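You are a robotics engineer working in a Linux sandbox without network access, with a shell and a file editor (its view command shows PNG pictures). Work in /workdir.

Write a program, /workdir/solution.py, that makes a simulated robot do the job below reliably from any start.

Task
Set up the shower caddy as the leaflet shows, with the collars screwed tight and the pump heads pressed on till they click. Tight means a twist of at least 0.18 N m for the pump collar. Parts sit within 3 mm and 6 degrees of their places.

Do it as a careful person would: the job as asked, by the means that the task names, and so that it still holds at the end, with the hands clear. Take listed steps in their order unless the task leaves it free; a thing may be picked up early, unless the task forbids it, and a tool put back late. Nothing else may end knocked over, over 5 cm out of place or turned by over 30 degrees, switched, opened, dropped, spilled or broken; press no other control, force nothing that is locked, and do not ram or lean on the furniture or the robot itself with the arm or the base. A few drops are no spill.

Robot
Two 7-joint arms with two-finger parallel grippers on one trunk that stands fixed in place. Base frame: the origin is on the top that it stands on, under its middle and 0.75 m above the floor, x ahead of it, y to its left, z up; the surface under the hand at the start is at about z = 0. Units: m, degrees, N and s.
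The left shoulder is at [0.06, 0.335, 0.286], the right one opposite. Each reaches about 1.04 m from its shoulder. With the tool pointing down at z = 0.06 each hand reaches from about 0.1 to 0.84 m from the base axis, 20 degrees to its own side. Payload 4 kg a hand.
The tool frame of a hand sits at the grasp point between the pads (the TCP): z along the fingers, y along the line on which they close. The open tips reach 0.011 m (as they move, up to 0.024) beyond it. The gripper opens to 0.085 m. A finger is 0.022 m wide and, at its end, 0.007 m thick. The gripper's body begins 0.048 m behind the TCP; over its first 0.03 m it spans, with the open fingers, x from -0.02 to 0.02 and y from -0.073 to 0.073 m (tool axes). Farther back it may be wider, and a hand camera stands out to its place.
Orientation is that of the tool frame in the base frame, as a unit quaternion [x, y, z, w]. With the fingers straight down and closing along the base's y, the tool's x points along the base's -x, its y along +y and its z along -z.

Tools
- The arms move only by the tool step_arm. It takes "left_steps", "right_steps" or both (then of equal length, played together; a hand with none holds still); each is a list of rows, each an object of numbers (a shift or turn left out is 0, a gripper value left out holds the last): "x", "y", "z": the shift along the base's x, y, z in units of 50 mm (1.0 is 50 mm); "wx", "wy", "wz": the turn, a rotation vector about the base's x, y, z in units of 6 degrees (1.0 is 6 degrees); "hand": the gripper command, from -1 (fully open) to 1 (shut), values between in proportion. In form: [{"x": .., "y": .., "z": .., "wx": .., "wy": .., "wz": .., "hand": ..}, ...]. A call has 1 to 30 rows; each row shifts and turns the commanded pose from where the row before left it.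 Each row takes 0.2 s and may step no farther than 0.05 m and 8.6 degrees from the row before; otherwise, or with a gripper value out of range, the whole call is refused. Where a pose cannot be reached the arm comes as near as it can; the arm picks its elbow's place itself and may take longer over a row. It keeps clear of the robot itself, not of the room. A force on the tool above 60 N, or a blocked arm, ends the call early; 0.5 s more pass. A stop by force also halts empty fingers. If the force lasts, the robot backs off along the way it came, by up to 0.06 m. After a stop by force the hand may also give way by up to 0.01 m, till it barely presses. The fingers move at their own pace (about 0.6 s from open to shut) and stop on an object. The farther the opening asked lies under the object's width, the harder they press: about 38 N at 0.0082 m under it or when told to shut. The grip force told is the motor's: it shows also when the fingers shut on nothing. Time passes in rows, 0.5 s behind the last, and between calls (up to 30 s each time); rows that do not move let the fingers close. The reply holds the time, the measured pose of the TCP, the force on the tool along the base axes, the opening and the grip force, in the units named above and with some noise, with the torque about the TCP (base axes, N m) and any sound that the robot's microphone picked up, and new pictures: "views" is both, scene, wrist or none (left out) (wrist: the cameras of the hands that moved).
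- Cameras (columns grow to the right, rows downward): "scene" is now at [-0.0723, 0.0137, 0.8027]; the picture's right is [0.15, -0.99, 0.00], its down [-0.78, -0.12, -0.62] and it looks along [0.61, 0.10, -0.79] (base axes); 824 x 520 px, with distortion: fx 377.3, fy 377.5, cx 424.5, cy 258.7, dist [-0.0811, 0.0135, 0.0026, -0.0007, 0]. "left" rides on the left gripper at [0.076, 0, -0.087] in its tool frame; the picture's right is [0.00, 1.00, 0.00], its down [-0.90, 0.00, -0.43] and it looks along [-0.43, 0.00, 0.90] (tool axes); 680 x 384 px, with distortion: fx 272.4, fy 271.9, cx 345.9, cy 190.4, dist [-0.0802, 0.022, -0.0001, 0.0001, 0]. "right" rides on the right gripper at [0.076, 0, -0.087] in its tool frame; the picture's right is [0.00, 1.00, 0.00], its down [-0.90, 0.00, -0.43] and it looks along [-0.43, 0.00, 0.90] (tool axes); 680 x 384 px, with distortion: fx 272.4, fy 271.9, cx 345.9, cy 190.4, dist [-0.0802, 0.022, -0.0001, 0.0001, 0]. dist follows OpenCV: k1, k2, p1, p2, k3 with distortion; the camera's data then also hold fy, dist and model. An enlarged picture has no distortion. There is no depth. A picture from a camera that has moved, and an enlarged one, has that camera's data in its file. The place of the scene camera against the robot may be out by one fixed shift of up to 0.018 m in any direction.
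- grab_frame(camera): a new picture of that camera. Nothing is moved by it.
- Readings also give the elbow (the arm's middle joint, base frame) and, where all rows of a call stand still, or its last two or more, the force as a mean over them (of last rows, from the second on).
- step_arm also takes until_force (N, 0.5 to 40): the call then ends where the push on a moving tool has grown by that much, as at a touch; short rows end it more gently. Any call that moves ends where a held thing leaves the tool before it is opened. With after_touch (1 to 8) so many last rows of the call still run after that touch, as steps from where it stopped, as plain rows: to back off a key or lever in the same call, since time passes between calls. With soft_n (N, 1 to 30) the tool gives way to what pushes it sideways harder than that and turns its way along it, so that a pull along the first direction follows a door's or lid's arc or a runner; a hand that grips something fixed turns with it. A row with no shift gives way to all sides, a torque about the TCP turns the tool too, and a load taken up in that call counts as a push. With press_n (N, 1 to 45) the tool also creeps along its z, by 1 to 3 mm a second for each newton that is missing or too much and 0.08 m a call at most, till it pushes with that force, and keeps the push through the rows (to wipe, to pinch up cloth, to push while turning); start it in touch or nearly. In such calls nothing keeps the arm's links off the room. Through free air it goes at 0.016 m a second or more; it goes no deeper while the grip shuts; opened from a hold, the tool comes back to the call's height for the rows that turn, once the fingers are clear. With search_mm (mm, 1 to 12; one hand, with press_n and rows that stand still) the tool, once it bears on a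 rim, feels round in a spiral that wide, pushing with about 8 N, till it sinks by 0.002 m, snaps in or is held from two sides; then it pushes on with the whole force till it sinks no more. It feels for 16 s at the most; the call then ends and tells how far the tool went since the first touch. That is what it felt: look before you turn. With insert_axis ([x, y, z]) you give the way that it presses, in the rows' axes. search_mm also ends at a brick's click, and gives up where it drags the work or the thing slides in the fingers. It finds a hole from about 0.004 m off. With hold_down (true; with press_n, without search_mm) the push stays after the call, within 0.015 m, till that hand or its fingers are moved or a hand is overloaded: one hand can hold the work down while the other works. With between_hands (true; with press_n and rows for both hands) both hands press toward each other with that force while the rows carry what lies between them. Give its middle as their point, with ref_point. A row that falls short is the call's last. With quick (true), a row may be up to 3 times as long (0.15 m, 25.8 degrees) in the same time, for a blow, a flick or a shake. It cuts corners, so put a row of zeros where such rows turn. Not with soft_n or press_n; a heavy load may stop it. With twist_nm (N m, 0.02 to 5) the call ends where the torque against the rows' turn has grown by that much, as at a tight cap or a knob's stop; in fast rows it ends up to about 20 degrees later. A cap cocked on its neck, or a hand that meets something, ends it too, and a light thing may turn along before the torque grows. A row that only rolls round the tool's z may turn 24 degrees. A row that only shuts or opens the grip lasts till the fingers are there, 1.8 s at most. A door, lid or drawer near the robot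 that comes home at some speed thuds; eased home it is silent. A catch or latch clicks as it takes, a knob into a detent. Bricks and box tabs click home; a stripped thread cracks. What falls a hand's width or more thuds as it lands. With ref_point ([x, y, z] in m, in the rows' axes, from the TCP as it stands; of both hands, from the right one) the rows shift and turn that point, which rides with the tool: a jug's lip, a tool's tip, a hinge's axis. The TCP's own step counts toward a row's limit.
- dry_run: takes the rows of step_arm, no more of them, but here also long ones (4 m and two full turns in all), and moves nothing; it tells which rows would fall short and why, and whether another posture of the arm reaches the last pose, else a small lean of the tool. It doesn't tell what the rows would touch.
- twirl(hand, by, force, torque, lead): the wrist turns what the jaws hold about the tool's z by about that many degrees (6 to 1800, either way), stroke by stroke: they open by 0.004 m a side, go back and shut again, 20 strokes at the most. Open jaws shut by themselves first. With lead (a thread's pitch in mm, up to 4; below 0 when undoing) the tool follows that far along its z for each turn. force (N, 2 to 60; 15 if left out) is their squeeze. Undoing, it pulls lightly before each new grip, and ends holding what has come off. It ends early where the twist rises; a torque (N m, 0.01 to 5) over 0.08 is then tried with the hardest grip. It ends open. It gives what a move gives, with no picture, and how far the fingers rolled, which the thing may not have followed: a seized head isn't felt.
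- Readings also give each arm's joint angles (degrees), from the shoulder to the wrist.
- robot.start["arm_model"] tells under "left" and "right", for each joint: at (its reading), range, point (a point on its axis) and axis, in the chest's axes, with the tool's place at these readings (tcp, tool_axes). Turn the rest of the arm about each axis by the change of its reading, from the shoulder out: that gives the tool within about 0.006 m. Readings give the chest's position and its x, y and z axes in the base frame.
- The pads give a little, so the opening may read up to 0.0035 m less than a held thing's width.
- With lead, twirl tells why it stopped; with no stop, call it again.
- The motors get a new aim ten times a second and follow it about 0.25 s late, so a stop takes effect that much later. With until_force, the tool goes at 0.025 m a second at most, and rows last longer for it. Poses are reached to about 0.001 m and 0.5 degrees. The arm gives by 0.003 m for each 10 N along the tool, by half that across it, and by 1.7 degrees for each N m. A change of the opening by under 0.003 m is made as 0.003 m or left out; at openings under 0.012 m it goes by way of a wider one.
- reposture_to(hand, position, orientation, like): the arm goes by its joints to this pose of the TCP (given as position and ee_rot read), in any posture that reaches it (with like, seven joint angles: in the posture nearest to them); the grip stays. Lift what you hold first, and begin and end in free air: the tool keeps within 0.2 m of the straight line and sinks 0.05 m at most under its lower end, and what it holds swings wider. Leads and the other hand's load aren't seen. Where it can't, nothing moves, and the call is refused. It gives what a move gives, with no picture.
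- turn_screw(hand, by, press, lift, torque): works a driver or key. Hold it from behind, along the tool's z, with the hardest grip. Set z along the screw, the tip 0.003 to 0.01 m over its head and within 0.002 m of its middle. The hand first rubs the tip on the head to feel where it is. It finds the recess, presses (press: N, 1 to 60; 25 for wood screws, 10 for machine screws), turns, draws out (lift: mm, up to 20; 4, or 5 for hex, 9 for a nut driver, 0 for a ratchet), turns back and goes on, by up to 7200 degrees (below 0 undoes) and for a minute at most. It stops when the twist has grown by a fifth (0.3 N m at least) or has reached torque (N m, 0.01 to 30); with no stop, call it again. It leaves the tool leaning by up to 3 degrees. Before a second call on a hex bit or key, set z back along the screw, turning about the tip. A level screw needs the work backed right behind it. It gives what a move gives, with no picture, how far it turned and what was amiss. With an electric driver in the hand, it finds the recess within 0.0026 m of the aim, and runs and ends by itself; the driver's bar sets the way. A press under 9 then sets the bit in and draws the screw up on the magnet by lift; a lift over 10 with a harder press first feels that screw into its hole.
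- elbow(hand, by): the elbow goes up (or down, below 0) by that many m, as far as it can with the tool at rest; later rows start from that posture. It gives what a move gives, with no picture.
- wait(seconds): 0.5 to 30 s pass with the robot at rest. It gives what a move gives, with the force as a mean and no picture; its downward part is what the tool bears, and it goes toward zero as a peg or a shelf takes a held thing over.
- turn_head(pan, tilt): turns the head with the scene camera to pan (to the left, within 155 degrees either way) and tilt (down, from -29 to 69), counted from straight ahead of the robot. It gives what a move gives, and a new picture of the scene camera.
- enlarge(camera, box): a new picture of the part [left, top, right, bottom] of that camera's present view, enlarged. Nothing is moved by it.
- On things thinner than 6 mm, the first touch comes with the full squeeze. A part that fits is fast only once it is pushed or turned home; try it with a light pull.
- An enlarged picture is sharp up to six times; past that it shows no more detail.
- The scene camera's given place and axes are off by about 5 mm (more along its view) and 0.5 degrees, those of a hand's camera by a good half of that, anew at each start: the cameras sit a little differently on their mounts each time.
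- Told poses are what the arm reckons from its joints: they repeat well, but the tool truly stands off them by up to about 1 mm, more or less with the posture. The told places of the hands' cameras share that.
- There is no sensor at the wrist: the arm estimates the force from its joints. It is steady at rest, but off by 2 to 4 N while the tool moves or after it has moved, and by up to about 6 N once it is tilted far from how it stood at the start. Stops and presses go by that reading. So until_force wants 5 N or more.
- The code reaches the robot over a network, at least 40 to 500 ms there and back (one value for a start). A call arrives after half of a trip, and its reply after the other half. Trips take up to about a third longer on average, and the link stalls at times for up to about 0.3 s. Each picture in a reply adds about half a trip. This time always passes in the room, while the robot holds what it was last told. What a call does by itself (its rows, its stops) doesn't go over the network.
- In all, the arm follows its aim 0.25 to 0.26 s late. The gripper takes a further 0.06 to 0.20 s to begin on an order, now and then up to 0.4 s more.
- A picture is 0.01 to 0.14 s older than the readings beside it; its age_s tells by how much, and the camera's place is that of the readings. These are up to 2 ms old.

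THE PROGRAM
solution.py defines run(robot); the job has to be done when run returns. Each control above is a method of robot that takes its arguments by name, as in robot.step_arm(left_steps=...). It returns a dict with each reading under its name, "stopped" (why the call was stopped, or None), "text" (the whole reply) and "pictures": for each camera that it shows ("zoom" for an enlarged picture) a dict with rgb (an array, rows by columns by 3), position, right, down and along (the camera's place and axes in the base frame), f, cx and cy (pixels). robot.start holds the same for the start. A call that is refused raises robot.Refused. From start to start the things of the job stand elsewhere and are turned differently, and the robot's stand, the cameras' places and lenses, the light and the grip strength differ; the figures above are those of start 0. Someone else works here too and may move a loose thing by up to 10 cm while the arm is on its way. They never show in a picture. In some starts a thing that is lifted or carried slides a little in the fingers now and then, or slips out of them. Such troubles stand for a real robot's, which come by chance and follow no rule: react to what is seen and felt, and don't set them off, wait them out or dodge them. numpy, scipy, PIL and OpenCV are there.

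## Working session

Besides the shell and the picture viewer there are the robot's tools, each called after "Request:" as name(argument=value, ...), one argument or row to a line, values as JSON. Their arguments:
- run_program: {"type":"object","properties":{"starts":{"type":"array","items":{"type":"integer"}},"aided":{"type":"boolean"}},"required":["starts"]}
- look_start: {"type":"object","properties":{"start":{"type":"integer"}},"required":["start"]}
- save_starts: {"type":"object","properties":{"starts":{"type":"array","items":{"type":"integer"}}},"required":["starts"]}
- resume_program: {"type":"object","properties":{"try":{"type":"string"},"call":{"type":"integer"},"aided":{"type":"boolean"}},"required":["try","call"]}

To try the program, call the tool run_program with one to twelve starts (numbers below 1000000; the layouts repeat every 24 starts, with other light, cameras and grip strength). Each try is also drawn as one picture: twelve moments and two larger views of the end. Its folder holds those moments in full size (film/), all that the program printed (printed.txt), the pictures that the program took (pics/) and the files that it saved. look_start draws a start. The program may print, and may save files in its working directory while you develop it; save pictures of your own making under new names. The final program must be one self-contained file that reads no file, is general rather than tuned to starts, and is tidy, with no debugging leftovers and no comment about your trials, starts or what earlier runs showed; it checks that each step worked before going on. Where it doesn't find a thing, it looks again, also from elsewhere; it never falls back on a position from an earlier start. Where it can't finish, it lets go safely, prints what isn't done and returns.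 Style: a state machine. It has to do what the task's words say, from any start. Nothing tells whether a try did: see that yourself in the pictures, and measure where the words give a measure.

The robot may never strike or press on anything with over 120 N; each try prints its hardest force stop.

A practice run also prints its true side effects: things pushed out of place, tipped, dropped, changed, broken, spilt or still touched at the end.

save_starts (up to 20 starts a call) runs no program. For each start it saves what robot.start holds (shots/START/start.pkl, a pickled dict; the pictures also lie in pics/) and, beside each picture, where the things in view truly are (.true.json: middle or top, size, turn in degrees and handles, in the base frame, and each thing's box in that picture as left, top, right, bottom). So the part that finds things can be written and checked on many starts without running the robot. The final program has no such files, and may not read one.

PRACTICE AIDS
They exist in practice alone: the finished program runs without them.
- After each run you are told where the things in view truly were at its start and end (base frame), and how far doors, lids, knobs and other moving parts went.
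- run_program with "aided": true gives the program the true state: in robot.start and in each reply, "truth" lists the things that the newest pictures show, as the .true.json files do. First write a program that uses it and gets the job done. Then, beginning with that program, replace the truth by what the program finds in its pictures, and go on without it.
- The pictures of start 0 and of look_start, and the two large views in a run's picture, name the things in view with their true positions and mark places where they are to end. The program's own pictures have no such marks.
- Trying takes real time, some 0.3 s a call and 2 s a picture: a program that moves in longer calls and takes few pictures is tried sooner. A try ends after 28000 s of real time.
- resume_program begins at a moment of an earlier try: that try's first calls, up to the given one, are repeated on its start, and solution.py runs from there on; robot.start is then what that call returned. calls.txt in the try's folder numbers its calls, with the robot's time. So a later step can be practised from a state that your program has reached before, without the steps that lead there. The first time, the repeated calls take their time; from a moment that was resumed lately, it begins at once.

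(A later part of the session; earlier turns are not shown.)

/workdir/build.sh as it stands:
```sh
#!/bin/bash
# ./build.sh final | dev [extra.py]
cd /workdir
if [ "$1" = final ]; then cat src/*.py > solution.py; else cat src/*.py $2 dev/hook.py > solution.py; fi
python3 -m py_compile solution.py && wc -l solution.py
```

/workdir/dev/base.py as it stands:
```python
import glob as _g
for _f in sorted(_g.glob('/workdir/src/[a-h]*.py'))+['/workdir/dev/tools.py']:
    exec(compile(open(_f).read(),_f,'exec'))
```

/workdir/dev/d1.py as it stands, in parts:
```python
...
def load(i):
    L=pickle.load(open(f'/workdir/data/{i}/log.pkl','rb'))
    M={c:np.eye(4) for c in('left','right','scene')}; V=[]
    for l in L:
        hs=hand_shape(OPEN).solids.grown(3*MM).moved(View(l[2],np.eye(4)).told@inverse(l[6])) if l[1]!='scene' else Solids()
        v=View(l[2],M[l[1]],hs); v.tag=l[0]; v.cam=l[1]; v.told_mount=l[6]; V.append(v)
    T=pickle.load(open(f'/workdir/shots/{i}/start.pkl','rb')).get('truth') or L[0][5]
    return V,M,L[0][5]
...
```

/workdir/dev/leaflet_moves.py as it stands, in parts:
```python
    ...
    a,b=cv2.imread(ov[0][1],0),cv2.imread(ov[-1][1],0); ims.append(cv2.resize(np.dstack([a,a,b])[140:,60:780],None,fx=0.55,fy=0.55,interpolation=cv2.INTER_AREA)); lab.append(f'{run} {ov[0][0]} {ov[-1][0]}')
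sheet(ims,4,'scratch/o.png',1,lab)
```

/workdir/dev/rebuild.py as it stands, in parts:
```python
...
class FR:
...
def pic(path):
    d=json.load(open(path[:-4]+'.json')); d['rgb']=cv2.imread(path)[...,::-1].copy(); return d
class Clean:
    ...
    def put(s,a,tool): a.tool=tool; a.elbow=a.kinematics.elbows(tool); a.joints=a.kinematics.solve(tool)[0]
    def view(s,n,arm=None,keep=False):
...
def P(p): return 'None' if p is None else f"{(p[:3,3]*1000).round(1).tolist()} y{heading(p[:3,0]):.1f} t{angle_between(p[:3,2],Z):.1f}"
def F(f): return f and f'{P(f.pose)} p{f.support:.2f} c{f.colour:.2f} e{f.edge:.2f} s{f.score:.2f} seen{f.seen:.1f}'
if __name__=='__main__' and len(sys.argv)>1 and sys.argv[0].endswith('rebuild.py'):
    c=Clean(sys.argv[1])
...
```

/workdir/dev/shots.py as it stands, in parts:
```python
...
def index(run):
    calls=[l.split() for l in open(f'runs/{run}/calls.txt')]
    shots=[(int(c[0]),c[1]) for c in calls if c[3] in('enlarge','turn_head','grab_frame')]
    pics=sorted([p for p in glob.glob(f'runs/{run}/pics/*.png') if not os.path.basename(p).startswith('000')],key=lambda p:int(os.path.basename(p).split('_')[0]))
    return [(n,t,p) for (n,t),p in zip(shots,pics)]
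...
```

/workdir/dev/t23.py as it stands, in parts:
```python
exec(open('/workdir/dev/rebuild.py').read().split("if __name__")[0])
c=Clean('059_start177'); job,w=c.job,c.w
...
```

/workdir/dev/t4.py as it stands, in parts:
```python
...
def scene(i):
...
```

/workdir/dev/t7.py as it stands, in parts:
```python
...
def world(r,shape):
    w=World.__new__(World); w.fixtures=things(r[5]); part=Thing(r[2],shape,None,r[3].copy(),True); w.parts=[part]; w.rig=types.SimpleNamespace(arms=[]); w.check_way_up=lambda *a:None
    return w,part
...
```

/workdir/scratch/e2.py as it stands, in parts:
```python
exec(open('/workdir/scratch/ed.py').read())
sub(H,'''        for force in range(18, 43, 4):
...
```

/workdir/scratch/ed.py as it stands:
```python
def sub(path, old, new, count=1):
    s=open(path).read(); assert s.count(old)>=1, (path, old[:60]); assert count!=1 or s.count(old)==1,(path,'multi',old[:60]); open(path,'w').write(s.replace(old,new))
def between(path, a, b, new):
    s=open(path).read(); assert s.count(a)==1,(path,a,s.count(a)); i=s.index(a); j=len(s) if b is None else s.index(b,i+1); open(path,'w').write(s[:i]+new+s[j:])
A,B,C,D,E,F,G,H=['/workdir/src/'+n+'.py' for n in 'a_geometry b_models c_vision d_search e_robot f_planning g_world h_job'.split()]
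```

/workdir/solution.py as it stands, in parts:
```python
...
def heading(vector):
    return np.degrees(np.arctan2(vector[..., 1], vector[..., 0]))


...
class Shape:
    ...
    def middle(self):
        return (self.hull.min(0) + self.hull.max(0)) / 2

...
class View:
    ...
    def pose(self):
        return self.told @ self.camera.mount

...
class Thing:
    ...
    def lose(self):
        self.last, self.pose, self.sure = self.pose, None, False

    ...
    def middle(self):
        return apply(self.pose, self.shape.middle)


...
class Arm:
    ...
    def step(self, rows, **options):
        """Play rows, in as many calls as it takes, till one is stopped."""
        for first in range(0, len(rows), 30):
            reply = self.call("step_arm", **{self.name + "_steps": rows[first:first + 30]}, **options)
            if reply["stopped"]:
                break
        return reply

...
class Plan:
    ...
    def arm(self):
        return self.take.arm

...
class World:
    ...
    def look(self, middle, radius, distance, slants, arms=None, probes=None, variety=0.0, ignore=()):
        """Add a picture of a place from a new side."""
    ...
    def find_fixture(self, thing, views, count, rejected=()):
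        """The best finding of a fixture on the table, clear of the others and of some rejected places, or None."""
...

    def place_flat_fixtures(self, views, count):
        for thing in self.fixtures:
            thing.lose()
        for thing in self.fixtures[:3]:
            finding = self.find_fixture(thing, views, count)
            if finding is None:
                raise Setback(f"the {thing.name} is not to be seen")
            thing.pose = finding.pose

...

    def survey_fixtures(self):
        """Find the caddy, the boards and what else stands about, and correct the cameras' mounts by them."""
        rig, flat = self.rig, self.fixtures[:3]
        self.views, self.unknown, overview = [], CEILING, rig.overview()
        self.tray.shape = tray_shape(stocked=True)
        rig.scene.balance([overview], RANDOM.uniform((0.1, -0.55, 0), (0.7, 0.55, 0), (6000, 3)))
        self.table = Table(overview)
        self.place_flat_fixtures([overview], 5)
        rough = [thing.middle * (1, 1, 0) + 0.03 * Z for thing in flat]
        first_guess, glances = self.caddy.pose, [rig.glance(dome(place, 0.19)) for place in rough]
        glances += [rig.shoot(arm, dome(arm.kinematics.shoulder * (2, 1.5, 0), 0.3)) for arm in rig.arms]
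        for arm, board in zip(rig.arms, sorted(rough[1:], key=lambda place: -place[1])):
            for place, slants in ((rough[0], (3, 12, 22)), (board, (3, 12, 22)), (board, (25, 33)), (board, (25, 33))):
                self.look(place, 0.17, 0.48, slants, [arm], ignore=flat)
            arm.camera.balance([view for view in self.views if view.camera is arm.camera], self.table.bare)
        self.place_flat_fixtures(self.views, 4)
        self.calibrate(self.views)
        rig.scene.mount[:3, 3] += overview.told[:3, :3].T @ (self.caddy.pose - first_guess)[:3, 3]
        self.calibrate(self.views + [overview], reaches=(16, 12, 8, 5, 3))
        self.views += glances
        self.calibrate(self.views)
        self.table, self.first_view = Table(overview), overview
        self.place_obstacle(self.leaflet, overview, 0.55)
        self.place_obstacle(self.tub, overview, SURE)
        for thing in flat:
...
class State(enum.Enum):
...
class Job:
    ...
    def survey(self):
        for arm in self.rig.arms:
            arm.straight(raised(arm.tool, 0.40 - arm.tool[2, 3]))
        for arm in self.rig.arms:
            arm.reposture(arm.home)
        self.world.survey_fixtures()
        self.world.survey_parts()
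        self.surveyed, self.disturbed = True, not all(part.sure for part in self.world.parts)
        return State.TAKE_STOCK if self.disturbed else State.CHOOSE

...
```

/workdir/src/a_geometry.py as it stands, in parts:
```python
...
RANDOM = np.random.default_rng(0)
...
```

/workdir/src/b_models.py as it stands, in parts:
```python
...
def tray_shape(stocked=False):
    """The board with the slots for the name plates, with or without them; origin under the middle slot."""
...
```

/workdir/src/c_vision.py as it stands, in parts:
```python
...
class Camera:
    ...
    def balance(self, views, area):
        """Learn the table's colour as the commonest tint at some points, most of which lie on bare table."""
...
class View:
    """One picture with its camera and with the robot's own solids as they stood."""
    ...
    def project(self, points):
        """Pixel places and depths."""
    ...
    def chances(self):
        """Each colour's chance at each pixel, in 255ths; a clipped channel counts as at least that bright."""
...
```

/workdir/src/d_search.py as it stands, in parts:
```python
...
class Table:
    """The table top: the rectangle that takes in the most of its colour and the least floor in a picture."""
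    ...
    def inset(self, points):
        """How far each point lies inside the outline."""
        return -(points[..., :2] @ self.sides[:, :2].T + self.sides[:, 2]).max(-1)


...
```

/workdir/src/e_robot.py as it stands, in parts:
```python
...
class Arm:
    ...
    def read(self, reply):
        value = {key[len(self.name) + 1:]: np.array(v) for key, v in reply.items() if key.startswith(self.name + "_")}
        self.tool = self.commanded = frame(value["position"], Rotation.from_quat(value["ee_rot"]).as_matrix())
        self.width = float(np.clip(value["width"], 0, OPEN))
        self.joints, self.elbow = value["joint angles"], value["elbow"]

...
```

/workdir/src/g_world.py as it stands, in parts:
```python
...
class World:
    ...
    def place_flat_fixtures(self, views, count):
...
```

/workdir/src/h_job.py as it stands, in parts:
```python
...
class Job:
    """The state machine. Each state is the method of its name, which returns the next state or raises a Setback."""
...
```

View /workdir/runs/060_start177/film.png

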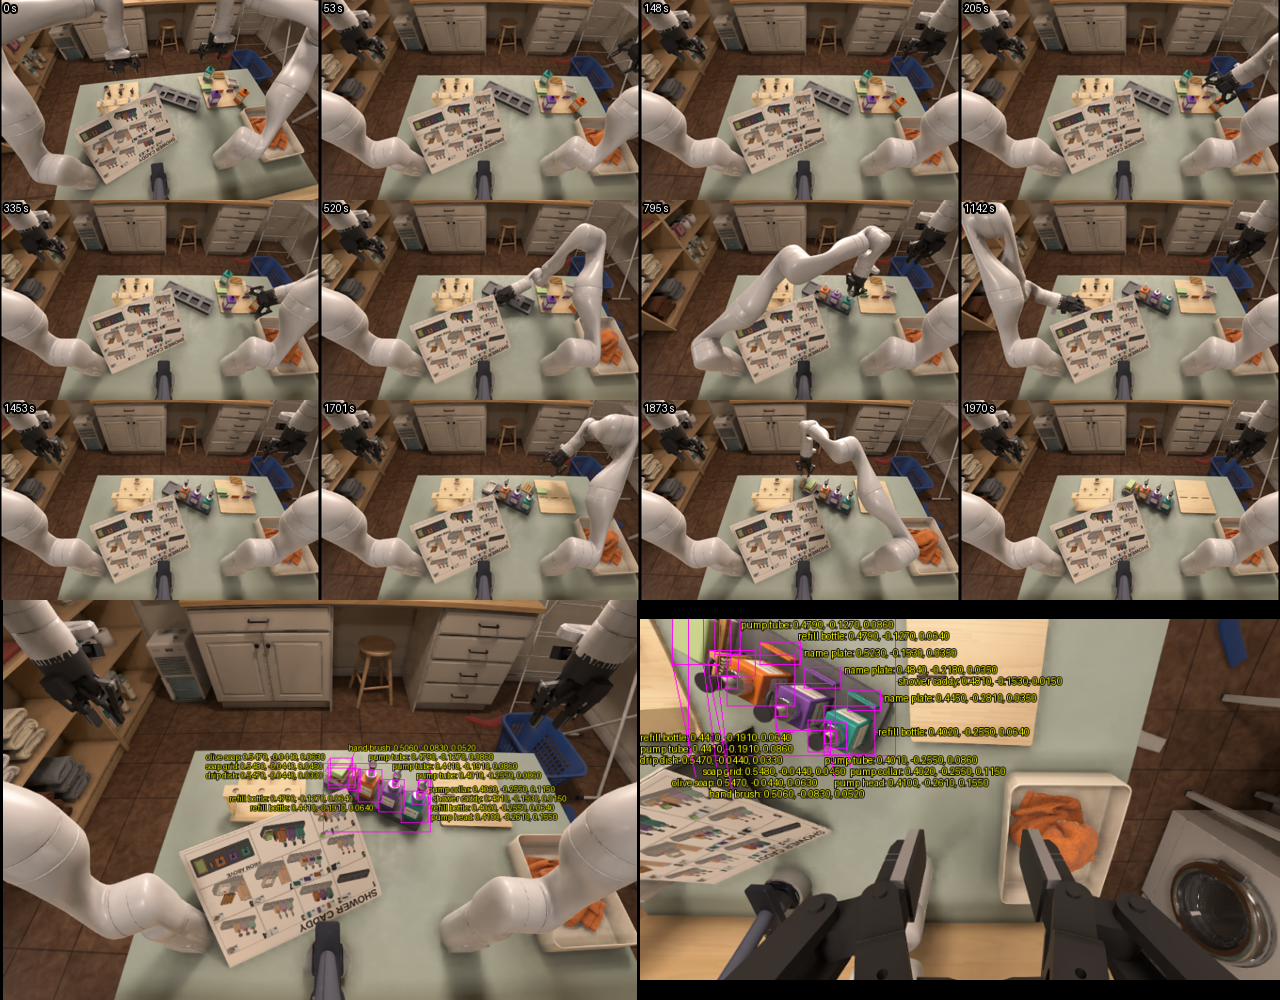

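Request:
run_program(
  starts=[181,182,184,185,186,188],
)

```text
start 181: the program ran to its end; ended at 1139 s after 507 calls; force stops 0; side effects: none; picture: runs/061_start181/film.png
truly, at the start (base frame, m): shower caddy middle [0.49, -0.151, 0.015], turned 2.0 degrees; refill bottle middle [0.4, -0.358, 0.068], turned 88.0 degrees; pump tube middle [0.439, 0.192, 0.084], turned 97.0 degrees; name plate middle [0.478, -0.286, 0.021], turned 88.0 degrees; refill bottle middle [0.393, -0.281, 0.068], turned -17.0 degrees; pump tube middle [0.431, 0.266, 0.084], turned 97.0 degrees; name plate middle [0.472, -0.436, 0.021], turned 88.0 degrees; refill bottle middle [0.397, -0.433, 0.068], turned 88.0 degrees; pump tube middle [0.422, 0.34, 0.084], turned 97.0 degrees; name plate middle [0.475, -0.361, 0.021], turned 88.0 degrees; drip dish middle [0.56, -0.491, 0.021], turned -164.0 degrees; soap grid middle [0.565, -0.36, 0.02], turned 88.0 degrees; olive soap middle [0.644, -0.262, 0.021], turned -65.0 degrees; hand brush middle [0.501, 0.283, 0.054], turned -68.0 degrees; pump collar middle [0.505, 0.219, 0.019], turned -151.0 degrees; pump head middle [0.574, 0.208, 0.032], turned 97.0 degrees
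truly, at the end (base frame, m): shower caddy middle [0.49, -0.151, 0.015], turned 2.0 degrees; refill bottle middle [0.362, -0.14, 0.064], turned -178.0 degrees; pump tube middle [0.361, -0.14, 0.086], turned 77.0 degrees; name plate middle [0.364, -0.192, 0.035], turned 2.0 degrees; refill bottle middle [0.437, -0.138, 0.064], turned 3.0 degrees; pump tube middle [0.437, -0.138, 0.086], turned 79.0 degrees; name plate middle [0.439, -0.189, 0.035], turned 2.0 degrees; refill bottle middle [0.512, -0.135, 0.064], turned 93.0 degrees; pump tube middle [0.512, -0.135, 0.086], turned 48.0 degrees; name plate middle [0.514, -0.186, 0.035], turned 2.0 degrees; drip dish middle [0.618, -0.145, 0.033], turned 2.0 degrees; soap grid middle [0.618, -0.145, 0.045], turned -178.0 degrees; olive soap middle [0.619, -0.145, 0.063], turned 2.0 degrees; hand brush middle [0.563, -0.133, 0.052], turned 0.0 degrees; pump collar middle [0.362, -0.14, 0.115], turned 170.0 degrees; pump head middle [0.438, -0.149, 0.155], turned 2.0 degrees
the caddy is set up

start 182: the program ran to its end; ended at 1303 s after 572 calls; force stops 0; side effects: none; picture: runs/061_start182/film.png
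truly, at the start (base frame, m): shower caddy middle [0.519, -0.041, 0.015], turned -73.0 degrees; refill bottle middle [0.689, -0.329, 0.068], turned 135.0 degrees; pump tube middle [0.295, 0.073, 0.084], turned 135.0 degrees; name plate middle [0.689, -0.223, 0.021], turned 135.0 degrees; refill bottle middle [0.545, -0.305, 0.055], turned 131.0 degrees; pump tube middle [0.242, 0.126, 0.084], turned 135.0 degrees; name plate middle [0.795, -0.329, 0.021], turned 135.0 degrees; refill bottle middle [0.702, -0.436, 0.06], turned -135.0 degrees; pump tube middle [0.189, 0.179, 0.084], turned 135.0 degrees; name plate middle [0.742, -0.276, 0.021], turned 135.0 degrees; drip dish middle [0.896, -0.261, 0.023], turned -89.0 degrees; soap grid middle [0.803, -0.209, 0.02], turned 135.0 degrees; olive soap middle [0.718, -0.166, 0.023], turned 111.0 degrees; hand brush middle [0.3, 0.17, 0.054], turned -101.0 degrees; pump collar middle [0.464, 0.227, 0.019], turned -83.0 degrees; pump head middle [0.391, 0.17, 0.032], turned 135.0 degrees
truly, at the end (base frame, m): shower caddy middle [0.516, -0.042, 0.015], turned -72.0 degrees; refill bottle middle [0.492, 0.084, 0.064], turned -162.0 degrees; pump tube middle [0.492, 0.084, 0.086], turned 118.0 degrees; name plate middle [0.442, 0.068, 0.035], turned 108.0 degrees; refill bottle middle [0.514, 0.013, 0.064], turned 18.0 degrees; pump tube middle [0.514, 0.013, 0.086], turned 109.0 degrees; name plate middle [0.465, -0.003, 0.035], turned 108.0 degrees; refill bottle middle [0.537, -0.059, 0.064], turned -72.0 degrees; pump tube middle [0.537, -0.059, 0.086], turned 65.0 degrees; name plate middle [0.489, -0.074, 0.035], turned 108.0 degrees; drip dish middle [0.556, -0.163, 0.033], turned -72.0 degrees; soap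 grid middle [0.556, -0.164, 0.045], turned 108.0 degrees; olive soap middle [0.555, -0.164, 0.063], turned 108.0 degrees; hand brush middle [0.552, -0.107, 0.052], turned 109.0 degrees; pump collar middle [0.492, 0.084, 0.115], turned -105.0 degrees; pump head middle [0.482, 0.081, 0.155], turned -73.0 degrees
teal plate: it does not sit in its place
teal plate: the fingers missed it
teal plate: it is the other way up
the caddy is set up

start 184: the program ran to its end; ended at 1369 s after 600 calls; force stops 0; side effects: none; picture: runs/061_start184/film.png
truly, at the start (base frame, m): shower caddy middle [0.555, -0.035, 0.015], turned -80.0 degrees; refill bottle middle [0.405, -0.37, 0.068], turned 90.0 degrees; pump tube middle [0.405, 0.195, 0.084], turned 90.0 degrees; name plate middle [0.48, -0.295, 0.021], turned 90.0 degrees; refill bottle middle [0.383, -0.257, 0.068], turned 114.0 degrees; pump tube middle [0.405, 0.27, 0.084], turned 90.0 degrees; name plate middle [0.48, -0.445, 0.021], turned 90.0 degrees; refill bottle middle [0.343, -0.446, 0.063], turned -125.0 degrees; pump tube middle [0.405, 0.345, 0.084], turned 90.0 degrees; name plate middle [0.48, -0.37, 0.021], turned 90.0 degrees; drip dish middle [0.629, -0.475, 0.023], turned 74.0 degrees; soap grid middle [0.57, -0.365, 0.02], turned 90.0 degrees; olive soap middle [0.57, -0.29, 0.023], turned 90.0 degrees; hand brush middle [0.602, 0.341, 0.054], turned 132.0 degrees; pump collar middle [0.598, 0.218, 0.019], turned 96.0 degrees; pump head middle [0.54, 0.195, 0.032], turned 90.0 degrees
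truly, at the end (base frame, m): shower caddy middle [0.554, -0.036, 0.015], turned -79.0 degrees; refill bottle middle [0.546, 0.093, 0.064], turned 101.0 degrees; pump tube middle [0.546, 0.093, 0.086], turned 72.0 degrees; name plate middle [0.495, 0.083, 0.035], turned 101.0 degrees; refill bottle middle [0.559, 0.019, 0.064], turned -169.0 degrees; pump tube middle [0.56, 0.019, 0.086], turned 70.0 degrees; name plate middle [0.509, 0.009, 0.035], turned -79.0 degrees; refill bottle middle [0.573, -0.055, 0.064], turned 12.0 degrees; pump tube middle [0.573, -0.055, 0.086], turned 57.0 degrees; name plate middle [0.523, -0.064, 0.035], turned -79.0 degrees; drip dish middle [0.578, -0.161, 0.033], turned 101.0 degrees; soap grid middle [0.578, -0.162, 0.045], turned 101.0 degrees; olive soap middle [0.579, -0.162, 0.063], turned 101.0 degrees; hand brush middle [0.583, -0.104, 0.052], turned 101.0 degrees; pump collar middle [0.546, 0.093, 0.115], turned 10.0 degrees; pump head middle [0.549, 0.017, 0.155], turned -79.0 degrees
head: the left arm was stopped: stopped in row 5 (left hand): the held thing left the tool; the commanded pose is now the measured one
grid: the right arm was stopped: stopped in row 1 (right hand): the held thing left the tool; the commanded pose is now the measured one
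the caddy is set up

start 185: the program ran to its end; ended at 1608 s after 608 calls; force stops 0; side effects: none; picture: runs/061_start185/film.png
truly, at the start (base frame, m): shower caddy middle [0.557, 0.016, 0.015], turned 160.0 degrees; refill bottle middle [0.689, -0.329, 0.068], turned 135.0 degrees; pump tube middle [0.29, 0.071, 0.084], turned 135.0 degrees; name plate middle [0.689, -0.223, 0.021], turned 135.0 degrees; refill bottle middle [0.622, -0.29, 0.068], turned -115.0 degrees; pump tube middle [0.237, 0.124, 0.084], turned 135.0 degrees; name plate middle [0.795, -0.329, 0.021], turned 135.0 degrees; refill bottle middle [0.744, -0.402, 0.068], turned 16.0 degrees; pump tube middle [0.184, 0.177, 0.084], turned 135.0 degrees; name plate middle [0.742, -0.276, 0.021], turned 135.0 degrees; drip dish middle [0.901, -0.297, 0.021], turned -109.0 degrees; soap grid middle [0.803, -0.209, 0.02], turned 135.0 degrees; olive soap middle [0.75, -0.156, 0.023], turned 135.0 degrees; hand brush middle [0.323, 0.336, 0.054], turned -16.0 degrees; pump collar middle [0.449, 0.217, 0.019], turned 27.0 degrees; pump head middle [0.386, 0.166, 0.032], turned 135.0 degrees
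truly, at the end (base frame, m): shower caddy middle [0.556, 0.016, 0.015], turned 160.0 degrees; refill bottle middle [0.671, -0.043, 0.064], turned -110.0 degrees; pump tube middle [0.671, -0.043, 0.086], turned 102.0 degrees; name plate middle [0.688, 0.005, 0.035], turned 159.0 degrees; refill bottle middle [0.601, -0.017, 0.064], turned -109.0 degrees; pump tube middle [0.6, -0.016, 0.086], turned 89.0 degrees; name plate middle [0.618, 0.031, 0.035], turned -20.0 degrees; refill bottle middle [0.531, 0.01, 0.064], turned -20.0 degrees; pump tube middle [0.531, 0.01, 0.086], turned 69.0 degrees; name plate middle [0.548, 0.057, 0.035], turned -21.0 degrees; drip dish middle [0.436, 0.06, 0.033], turned -20.0 degrees; soap grid middle [0.436, 0.06, 0.045], turned 160.0 degrees; olive soap middle [0.435, 0.061, 0.063], turned 160.0 degrees; hand brush middle [0.482, 0.027, 0.052], turned 161.0 degrees; pump collar middle [0.671, -0.043, 0.115], turned -15.0 degrees; pump head middle [0.674, -0.033, 0.155], turned 160.0 degrees
teal plate: it had to be put down
soap: it is off the middle
the caddy is set up

start 186: the program ran to its end; ended at 1650 s after 675 calls; force stops 0; side effects: none; picture: runs/061_start186/film.png
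truly, at the start (base frame, m): shower caddy middle [0.51, -0.027, 0.015], turned -107.0 degrees; refill bottle middle [0.678, -0.34, 0.068], turned -158.0 degrees; pump tube middle [0.29, 0.071, 0.084], turned 135.0 degrees; name plate middle [0.689, -0.223, 0.021], turned 135.0 degrees; refill bottle middle [0.499, -0.245, 0.025], turned -107.0 degrees; pump tube middle [0.237, 0.124, 0.084], turned 135.0 degrees; name plate middle [0.795, -0.329, 0.021], turned 135.0 degrees; refill bottle middle [0.742, -0.382, 0.068], turned 135.0 degrees; pump tube middle [0.184, 0.177, 0.084], turned 135.0 degrees; name plate middle [0.742, -0.276, 0.021], turned 135.0 degrees; drip dish middle [0.877, -0.28, 0.023], turned -62.0 degrees; soap grid middle [0.803, -0.209, 0.02], turned 135.0 degrees; olive soap middle [0.779, -0.11, 0.023], turned 78.0 degrees; hand brush middle [0.302, 0.33, 0.054], turned 44.0 degrees; pump collar middle [0.429, 0.206, 0.019], turned 121.0 degrees; pump head middle [0.386, 0.166, 0.032], turned 135.0 degrees
truly, at the end (base frame, m): shower caddy middle [0.509, -0.028, 0.015], turned -106.0 degrees; refill bottle middle [0.56, 0.091, 0.064], turned -106.0 degrees; pump tube middle [0.56, 0.091, 0.086], turned 119.0 degrees; name plate middle [0.51, 0.105, 0.035], turned 74.0 degrees; refill bottle middle [0.538, 0.019, 0.064], turned 164.0 degrees; pump tube middle [0.538, 0.019, 0.086], turned 105.0 degrees; name plate middle [0.489, 0.034, 0.035], turned 74.0 degrees; refill bottle middle [0.517, -0.053, 0.064], turned -106.0 degrees; pump tube middle [0.517, -0.053, 0.086], turned 54.0 degrees; name plate middle [0.468, -0.038, 0.035], turned 74.0 degrees; drip dish middle [0.474, -0.151, 0.033], turned -107.0 degrees; soap grid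 middle [0.474, -0.151, 0.045], turned 73.0 degrees; olive soap middle [0.474, -0.151, 0.063], turned 73.0 degrees; hand brush middle [0.503, -0.101, 0.052], turned 72.0 degrees; pump collar middle [0.56, 0.091, 0.115], turned 92.0 degrees; pump head middle [0.55, 0.094, 0.155], turned -107.0 degrees
collar: it is not where it was
head: it does not sit in its place
soap: it is off the middle
the caddy is set up

start 188: the program ran to its end; ended at 122 s after 65 calls; force stops 0; side effects: none; picture: runs/061_start188/film.png
truly, at the start (base frame, m): shower caddy middle [0.486, -0.088, 0.015], turned -22.0 degrees; refill bottle middle [0.396, -0.358, 0.068], turned 85.0 degrees; pump tube middle [0.426, 0.191, 0.084], turned 95.0 degrees; name plate middle [0.477, -0.29, 0.021], turned 85.0 degrees; refill bottle middle [0.402, -0.283, 0.068], turned 85.0 degrees; pump tube middle [0.42, 0.266, 0.084], turned 95.0 degrees; name plate middle [0.465, -0.439, 0.021], turned 85.0 degrees; refill bottle middle [0.412, -0.448, 0.068], turned -138.0 degrees; pump tube middle [0.414, 0.341, 0.084], turned 95.0 degrees; name plate middle [0.471, -0.364, 0.021], turned 85.0 degrees; drip dish middle [0.569, -0.492, 0.022], turned 117.0 degrees; soap grid middle [0.54, -0.366, 0.02], turned 101.0 degrees; olive soap middle [0.639, -0.279, 0.022], turned 71.0 degrees; hand brush middle [0.472, 0.248, 0.054], turned -151.0 degrees; pump collar middle [0.491, 0.197, 0.019], turned 95.0 degrees; pump head middle [0.561, 0.203, 0.032], turned 95.0 degrees
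truly, at the end (base frame, m): shower caddy middle [0.486, -0.088, 0.015], turned -22.0 degrees; refill bottle middle [0.396, -0.358, 0.068], turned 85.0 degrees; pump tube middle [0.426, 0.191, 0.084], turned 95.0 degrees; name plate middle [0.477, -0.29, 0.021], turned 85.0 degrees; refill bottle middle [0.402, -0.283, 0.068], turned 85.0 degrees; pump tube middle [0.42, 0.266, 0.084], turned 95.0 degrees; name plate middle [0.465, -0.439, 0.021], turned 85.0 degrees; refill bottle middle [0.412, -0.448, 0.068], turned -138.0 degrees; pump tube middle [0.414, 0.341, 0.084], turned 95.0 degrees; name plate middle [0.471, -0.364, 0.021], turned 85.0 degrees; drip dish middle [0.569, -0.492, 0.022], turned 117.0 degrees; soap grid middle [0.54, -0.366, 0.02], turned 101.0 degrees; olive soap middle [0.639, -0.279, 0.022], turned 71.0 degrees; hand brush middle [0.472, 0.248, 0.054], turned -151.0 degrees; pump collar middle [0.491, 0.197, 0.019], turned 95.0 degrees; pump head middle [0.561, 0.203, 0.032], turned 95.0 degrees
teal bottle: the tray is not to be seen
teal bottle: the tray is not to be seen
teal bottle: the tray is not to be seen
teal bottle: the tray is not to be seen
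teal bottle: the tray is not to be seen
teal bottle: the tray is not to be seen
teal bottle: the tray is not to be seen
teal bottle: the tray is not to be seen
teal bottle: the tray is not to be seen
teal bottle: the tray is not to be seen
teal bottle: the tray is not to be seen
teal bottle: the tray is not to be seen
teal bottle: the tray is not to be seen
not done: teal bottle, purple bottle, orange bottle, tube, tube, tube, collar, collar, collar, head, head, head, teal plate, purple plate, orange plate, dish, grid, soap, brush
```

```bash
cd /workdir
cat > dev/t24.py <<'E'
exec(open('/workdir/dev/rebuild.py').read().split("if __name__")[0])
run='061_start188'; idx=index(run); job=Job(FR(pickle.load(open('/workdir/shots/20/start.pkl','rb')))); w,rig=job.world,job.rig
for a in rig.arms: Clean.put(None,a,a.home)
v=View(pic(idx[0][2]),rig.scene,rig.solids)
w.tray.shape=tray_shape(stocked=True)
rig.scene.balance([v], RANDOM.uniform((0.1, -0.55, 0), (0.7, 0.55, 0), (6000, 3))); print('table',np.exp(rig.scene.table)-10)
w.table=Table(v); print(w.table.sides.round(2), w.table.inset(np.array([[0.49,-0.365,0],[0.52,0.27,0]])))
for name,p in (('tray',(0.6,-0.43,0.012)),('rack',(0.58,0.33,0.01))):
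    x,y=v.project(np.array([p]))[0][0].astype(int); print(name,v.rgb[y-2:y+3,x-2:x+3].mean((0,1)),{k:int(c[y,x]) for k,c in v.chances.items() if c[y,x]>5})
try: w.place_flat_fixtures([v],5)
except Setback as e: print(e)
for t in w.fixtures[:3]: print(t.name,P(t.pose))
cv2.imwrite('scratch/o.png',np.hstack([np.dstack([v.chances['wood'],v.chances['table'],v.chances['white']]),v.rgb[...,::-1]]))
E
python3 dev/t24.py
```

```text
table [230.91  230.353 201.164]
[[-1.   -0.   -0.11]
 [-0.   -1.   -0.71]
 [ 1.    0.   -0.7 ]
 [ 0.    1.   -0.59]] [0.214 0.184]
tray [254.88 254.92 240.64] {'table': 192, 'wood': 9, 'white': 46}
rack [254.72 254.48 210.68] {'table': 41, 'wood': 186, 'white': 6, 'green': 12}
the tray is not to be seen
caddy [501.0, -90.7, 0.0] y-21.3 t0.0
rack [433.3, 264.0, -0.0] y5.0 t0.0
tray None
```

View /workdir/scratch/o.png

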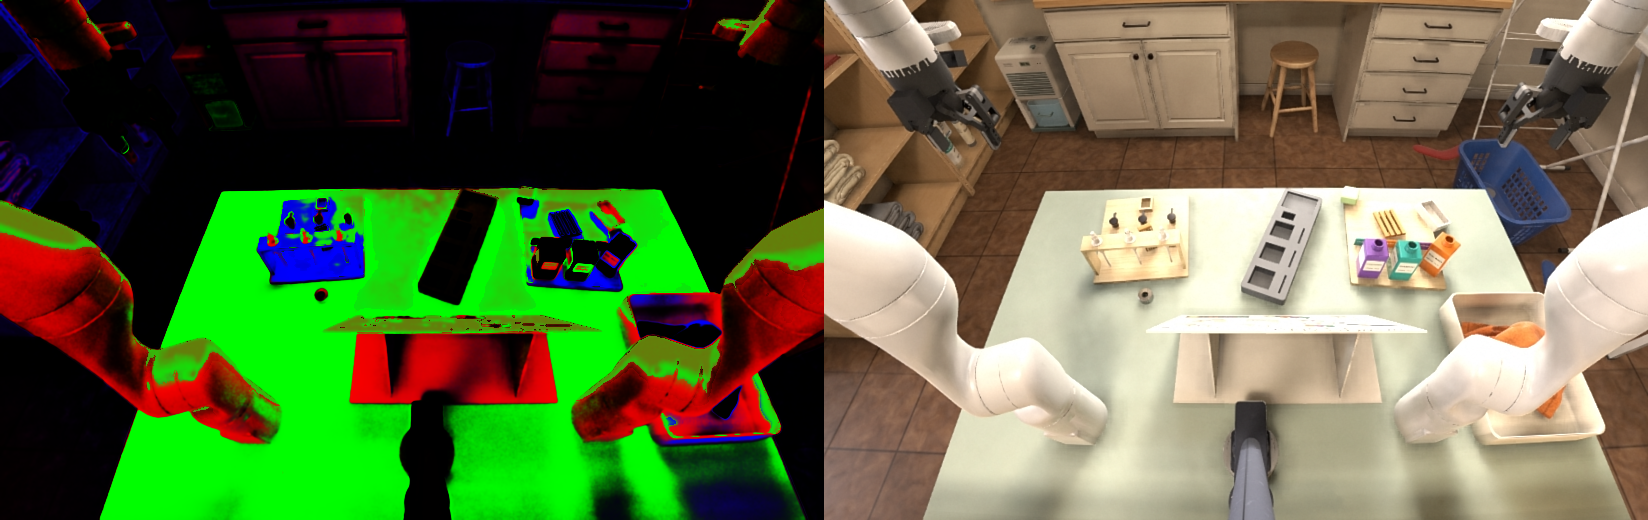

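```bash
cd /workdir; python3 - <<'E'
import pickle,glob,numpy as np,cv2,sys
for f in sorted(glob.glob('scratch/state_*.pkl')):
    try:
        t,c,s=pickle.load(open(f,'rb')); print(f[-16:-4],[int(np.exp(x[1][1])-10) for x in c],end='; ')
    except Exception as e: pass
print()
sys.path.insert(0,'dev'); from shots import index
out=[]
for d in sorted(glob.glob('runs/04[5-9]_*')+glob.glob('runs/05[2-9]_*')+glob.glob('runs/061_*')):
    try: ix=index(d[5:]); im=[cv2.imread(x[2]) for x in ix[:4]]
    except Exception: continue
    if len(im)==4 and ix[0][0]<7: out.append((round(float((im[0][200:300,250:620,1]>248).mean()),2),round(float((im[3][...,1]>248).mean()),2),d[-3:]))
print(sorted(out)[::-1][:14],len(out))
cv2.imwrite('scratch/o.png',np.hstack([cv2.imread(f'runs/061_start188/pics/000_{n}.png') for n in ('left','right')]))
E
grep -n "def overview" -A32 src/e_robot.py
```

```text
037_start106 [184, 164, 143]; 037_start107 [225, 193, 167]; 037_start108 [158, 126, 110]; 037_start109 [180, 157, 147]; 037_start110 [210, 192, 188]; 037_start111 [174, 156, 153]; 037_start112 [171, 148, 142]; 038_start113 [211, 200, 218]; 038_start114 [158, 130, 153]; 038_start115 [187, 152, 180]; 038_start116 [178, 152, 170]; 038_start117 [142, 137, 141]; 038_start118 [200, 180, 166]; 038_start119 [206, 171, 162]; 039_start120 [205, 175, 221]; 039_start121 [175, 160, 154]; 039_start122 [162, 158, 144]; 039_start123 [190, 162, 154]; 039_start124 [166, 144, 144]; 039_start125 [187, 170, 164]; 039_start129 [227, 188, 181]; 045_start127 [166, 144, 163]; 045_start128 [173, 141, 152]; 045_start131 [164, 127, 154]; 048_start144 [178, 174, 171]; 053_start155 [186, 148, 155]; 057_start163 [199, 148, 162]; 058_start170 [180, 157, 160]; 059_start177 [187, 153, 149]; 
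[(0.39, 0.09, '188'), (0.19, 0.03, '156'), (0.15, 0.01, '187'), (0.1, 0.0, '163'), (0.09, 0.01, '161'), (0.09, 0.0, '186'), (0.09, 0.0, '178'), (0.08, 0.02, '149'), (0.06, 0.02, '148'), (0.06, 0.0, '158'), (0.05, 0.01, '133'), (0.05, 0.0, '165'), (0.04, 0.0, '153'), (0.03, 0.01, '137')] 64
186:    def overview(self):
187-        self.lens = View(self.robot.turn_head(pan=0, tilt=56)["pictures"]["scene"], self.scene, self.solids)
188-        return self.lens
189-
190-    def enlarged(self, name, lens, points):
191-        picture = self.robot.enlarge(camera=name, box=lens.box_round(points))["pictures"]["zoom"]
192-        return View(picture, lens.camera, self.solids)
193-
194-    def glance(self, points):
195-        """The scene camera's picture of some points."""
196-        return self.enlarged("scene", self.lens, points)
197-
198-    def shoot(self, arm, points):
199-        """A hand camera's picture of some points."""
200-        arm.lens.told = arm.tool @ arm.told_mount
201-        return self.enlarged(arm.name, arm.lens, points)
202-
203-    def stereo(self, arm, points):
204-        return [self.shoot(arm, points), self.glance(points)]
205-
206-
207-def dome(middle, radius):
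208-    """Points on the upper half of a sphere."""
209-    directions = np.array(list(itertools.product((-1, 0, 1), (-1, 0, 1), (0, 1))), float)
210-    return middle + radius * unit(directions)
```

View /workdir/scratch/o.png

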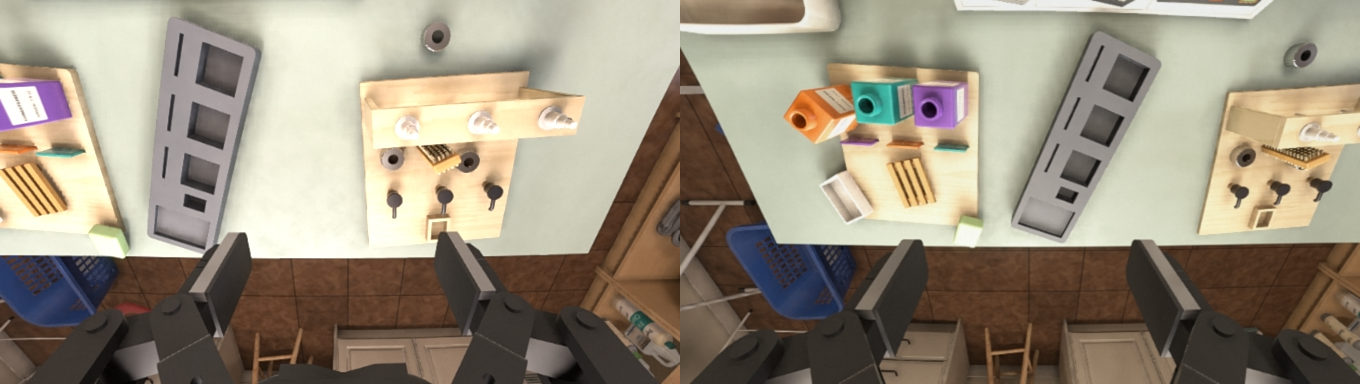

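```bash
cd /workdir; python3 - <<'E'
exec(open('/workdir/scratch/ed.py').read())
sub(G,'''    def place_flat_fixtures(self, views, count):
        for thing in self.fixtures:
            thing.lose()
        for thing in self.fixtures[:3]:
            finding = self.find_fixture(thing, views, count)
''','''    def place_flat_fixtures(self, caddy_views, board_views, count):
        for thing in self.fixtures:
            thing.lose()
        for thing in self.fixtures[:3]:
            finding = self.find_fixture(thing, caddy_views if thing is self.caddy else board_views, count)
''')
sub(G,'''    def survey_fixtures(self):
        """Find the caddy, the boards and what else stands about, and correct the cameras' mounts by them."""
''','''    def balance(self, arm):
        arm.camera.balance([view for view in self.views if view.camera is arm.camera], self.table.bare)

    def survey_fixtures(self, by_hand):
        """Find the caddy, the boards and what else stands about, and correct the cameras' mounts by them.

        The first look for the boards is the scene camera's or, with by_hand, that of the hands' cameras.
        """
''')
sub(G,'''        self.place_flat_fixtures([overview], 5)
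''','''        for arm in rig.arms if by_hand else ():
            for ahead in (0.35, 0.55):
                self.look(arm.kinematics.shoulder * (1, 0.8, 0) + ahead * X, 0.35, 0.48, (3, 12, 22), [arm], ignore=flat)
            self.balance(arm)
        self.place_flat_fixtures([overview], self.views or [overview], 5)
''')
sub(G,'''            arm.camera.balance([view for view in self.views if view.camera is arm.camera], self.table.bare)
        self.place_flat_fixtures(self.views, 4)
''','''            self.balance(arm)
        self.place_flat_fixtures(self.views, self.views, 4)
''')
sub(H,'self.world.survey_fixtures()','self.world.survey_fixtures(by_hand=self.step.tries % 2 == 1)')
E
./build.sh final; python3 dev/unused.py; cp solution.py scratch/final_v8.py
cat >> solution.py <<'E'


def _stop(s):
    for t in s.world.fixtures + s.world.parts:
        print(t.name, None if t.pose is None else (t.middle.round(3).tolist(), round(float(heading(t.pose[:3, 0])))), t.sure)
    return State.DONE
Job.choose = Job.take_stock = _stop
TRIES = 1
E
```

```text
3025 solution.py
unused: []
long []
```

Request:
run_program(
  starts=[188],
)

```text
start 188: the program ran to its end; ended at 201 s after 65 calls; force stops 0; side effects: none; picture: runs/062_start188/film.png
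truly, at the start (base frame, m): shower caddy middle [0.486, -0.088, 0.015], turned -22.0 degrees; refill bottle middle [0.396, -0.358, 0.068], turned 85.0 degrees; pump tube middle [0.426, 0.191, 0.084], turned 95.0 degrees; name plate middle [0.477, -0.29, 0.021], turned 85.0 degrees; refill bottle middle [0.402, -0.283, 0.068], turned 85.0 degrees; pump tube middle [0.42, 0.266, 0.084], turned 95.0 degrees; name plate middle [0.465, -0.439, 0.021], turned 85.0 degrees; refill bottle middle [0.412, -0.448, 0.068], turned -138.0 degrees; pump tube middle [0.414, 0.341, 0.084], turned 95.0 degrees; name plate middle [0.471, -0.364, 0.021], turned 85.0 degrees; drip dish middle [0.569, -0.492, 0.022], turned 117.0 degrees; soap grid middle [0.54, -0.366, 0.02], turned 101.0 degrees; olive soap middle [0.639, -0.279, 0.022], turned 71.0 degrees; hand brush middle [0.472, 0.248, 0.054], turned -151.0 degrees; pump collar middle [0.491, 0.197, 0.019], turned 95.0 degrees; pump head middle [0.561, 0.203, 0.032], turned 95.0 degrees
truly, at the end (base frame, m): shower caddy middle [0.486, -0.088, 0.015], turned -22.0 degrees; refill bottle middle [0.396, -0.358, 0.068], turned 85.0 degrees; pump tube middle [0.426, 0.191, 0.084], turned 95.0 degrees; name plate middle [0.477, -0.29, 0.021], turned 85.0 degrees; refill bottle middle [0.402, -0.283, 0.068], turned 85.0 degrees; pump tube middle [0.42, 0.266, 0.084], turned 95.0 degrees; name plate middle [0.465, -0.439, 0.021], turned 85.0 degrees; refill bottle middle [0.412, -0.448, 0.068], turned -138.0 degrees; pump tube middle [0.414, 0.341, 0.084], turned 95.0 degrees; name plate middle [0.471, -0.364, 0.021], turned 85.0 degrees; drip dish middle [0.569, -0.492, 0.022], turned 117.0 degrees; soap grid middle [0.54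, -0.366, 0.02], turned 101.0 degrees; olive soap middle [0.639, -0.279, 0.022], turned 71.0 degrees; hand brush middle [0.472, 0.248, 0.054], turned -151.0 degrees; pump collar middle [0.491, 0.197, 0.019], turned 95.0 degrees; pump head middle [0.561, 0.203, 0.032], turned 95.0 degrees
teal bottle: the tray is not to be seen
caddy ([0.485, -0.088, 0.016], -21) False
rack ([0.513, 0.275, 0.058], 5) False
tray ([0.491, -0.365, 0.006], -5) False
leaflet ([0.189, -0.055, 0.13], 0) False
tub ([0.149, -0.547, 0.038], 0) False
teal bottle ([0.396, -0.357, 0.068], 176) True
purple bottle ([0.402, -0.283, 0.068], 85) True
orange bottle ([0.411, -0.447, 0.068], -48) True
tube ([0.413, 0.342, 0.084], 5) True
tube ([0.419, 0.267, 0.084], 5) True
tube ([0.425, 0.192, 0.084], 5) True
collar ([0.333, 0.244, 0.009], 150) True
collar ([0.493, 0.307, 0.019], 13) True
collar ([0.49, 0.198, 0.019], -136) True
head ([0.548, 0.353, 0.032], 5) True
head ([0.554, 0.278, 0.032], 5) True
head ([0.56, 0.203, 0.032], 5) True
teal plate ([0.477, -0.289, 0.021], 85) True
purple plate ([0.465, -0.438, 0.021], 85) True
orange plate ([0.471, -0.363, 0.021], 85) True
dish ([0.569, -0.492, 0.022], -63) True
grid ([0.54, -0.365, 0.019], 101) True
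soap ([0.638, -0.278, 0.022], 71) True
brush ([0.471, 0.249, 0.054], 30) True
not done: teal bottle, purple bottle, orange bottle, tube, tube, tube, collar, collar, collar, head, head, head, teal plate, purple plate, orange plate, dish, grid, soap, brush
```

```bash
cd /workdir; cp scratch/final_v8.py solution.py
```

```text
(no output)
```

```bash
cd /workdir; cp scratch/final_v7.py solution.py
```

```text
(no output)
```

Request:
run_program(
  starts=[188],
)

```text
start 188: the program ran to its end; ended at 124 s after 65 calls; force stops 0; side effects: none; picture: runs/063_start188/film.png
truly, at the start (base frame, m): shower caddy middle [0.486, -0.088, 0.015], turned -22.0 degrees; refill bottle middle [0.396, -0.358, 0.068], turned 85.0 degrees; pump tube middle [0.426, 0.191, 0.084], turned 95.0 degrees; name plate middle [0.477, -0.29, 0.021], turned 85.0 degrees; refill bottle middle [0.402, -0.283, 0.068], turned 85.0 degrees; pump tube middle [0.42, 0.266, 0.084], turned 95.0 degrees; name plate middle [0.465, -0.439, 0.021], turned 85.0 degrees; refill bottle middle [0.412, -0.448, 0.068], turned -138.0 degrees; pump tube middle [0.414, 0.341, 0.084], turned 95.0 degrees; name plate middle [0.471, -0.364, 0.021], turned 85.0 degrees; drip dish middle [0.569, -0.492, 0.022], turned 117.0 degrees; soap grid middle [0.54, -0.366, 0.02], turned 101.0 degrees; olive soap middle [0.639, -0.279, 0.022], turned 71.0 degrees; hand brush middle [0.472, 0.248, 0.054], turned -151.0 degrees; pump collar middle [0.491, 0.197, 0.019], turned 95.0 degrees; pump head middle [0.561, 0.203, 0.032], turned 95.0 degrees
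truly, at the end (base frame, m): shower caddy middle [0.486, -0.088, 0.015], turned -22.0 degrees; refill bottle middle [0.396, -0.358, 0.068], turned 85.0 degrees; pump tube middle [0.426, 0.191, 0.084], turned 95.0 degrees; name plate middle [0.477, -0.29, 0.021], turned 85.0 degrees; refill bottle middle [0.402, -0.283, 0.068], turned 85.0 degrees; pump tube middle [0.42, 0.266, 0.084], turned 95.0 degrees; name plate middle [0.465, -0.439, 0.021], turned 85.0 degrees; refill bottle middle [0.412, -0.448, 0.068], turned -138.0 degrees; pump tube middle [0.414, 0.341, 0.084], turned 95.0 degrees; name plate middle [0.471, -0.364, 0.021], turned 85.0 degrees; drip dish middle [0.569, -0.492, 0.022], turned 117.0 degrees; soap grid middle [0.54, -0.366, 0.02], turned 101.0 degrees; olive soap middle [0.639, -0.279, 0.022], turned 71.0 degrees; hand brush middle [0.472, 0.248, 0.054], turned -151.0 degrees; pump collar middle [0.491, 0.197, 0.019], turned 95.0 degrees; pump head middle [0.561, 0.203, 0.032], turned 95.0 degrees
teal bottle: the tray is not to be seen
teal bottle: the tray is not to be seen
teal bottle: the tray is not to be seen
teal bottle: the tray is not to be seen
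teal bottle: the tray is not to be seen
teal bottle: the tray is not to be seen
teal bottle: the tray is not to be seen
teal bottle: the tray is not to be seen
teal bottle: the tray is not to be seen
teal bottle: the tray is not to be seen
teal bottle: the tray is not to be seen
teal bottle: the tray is not to be seen
teal bottle: the tray is not to be seen
not done: teal bottle, purple bottle, orange bottle, tube, tube, tube, collar, collar, collar, head, head, head, teal plate, purple plate, orange plate, dish, grid, soap, brush
```

```bash
cd /workdir; ./build.sh final; cmp solution.py scratch/final_v8.py && echo v8
```

```text
3025 solution.py
v8
```

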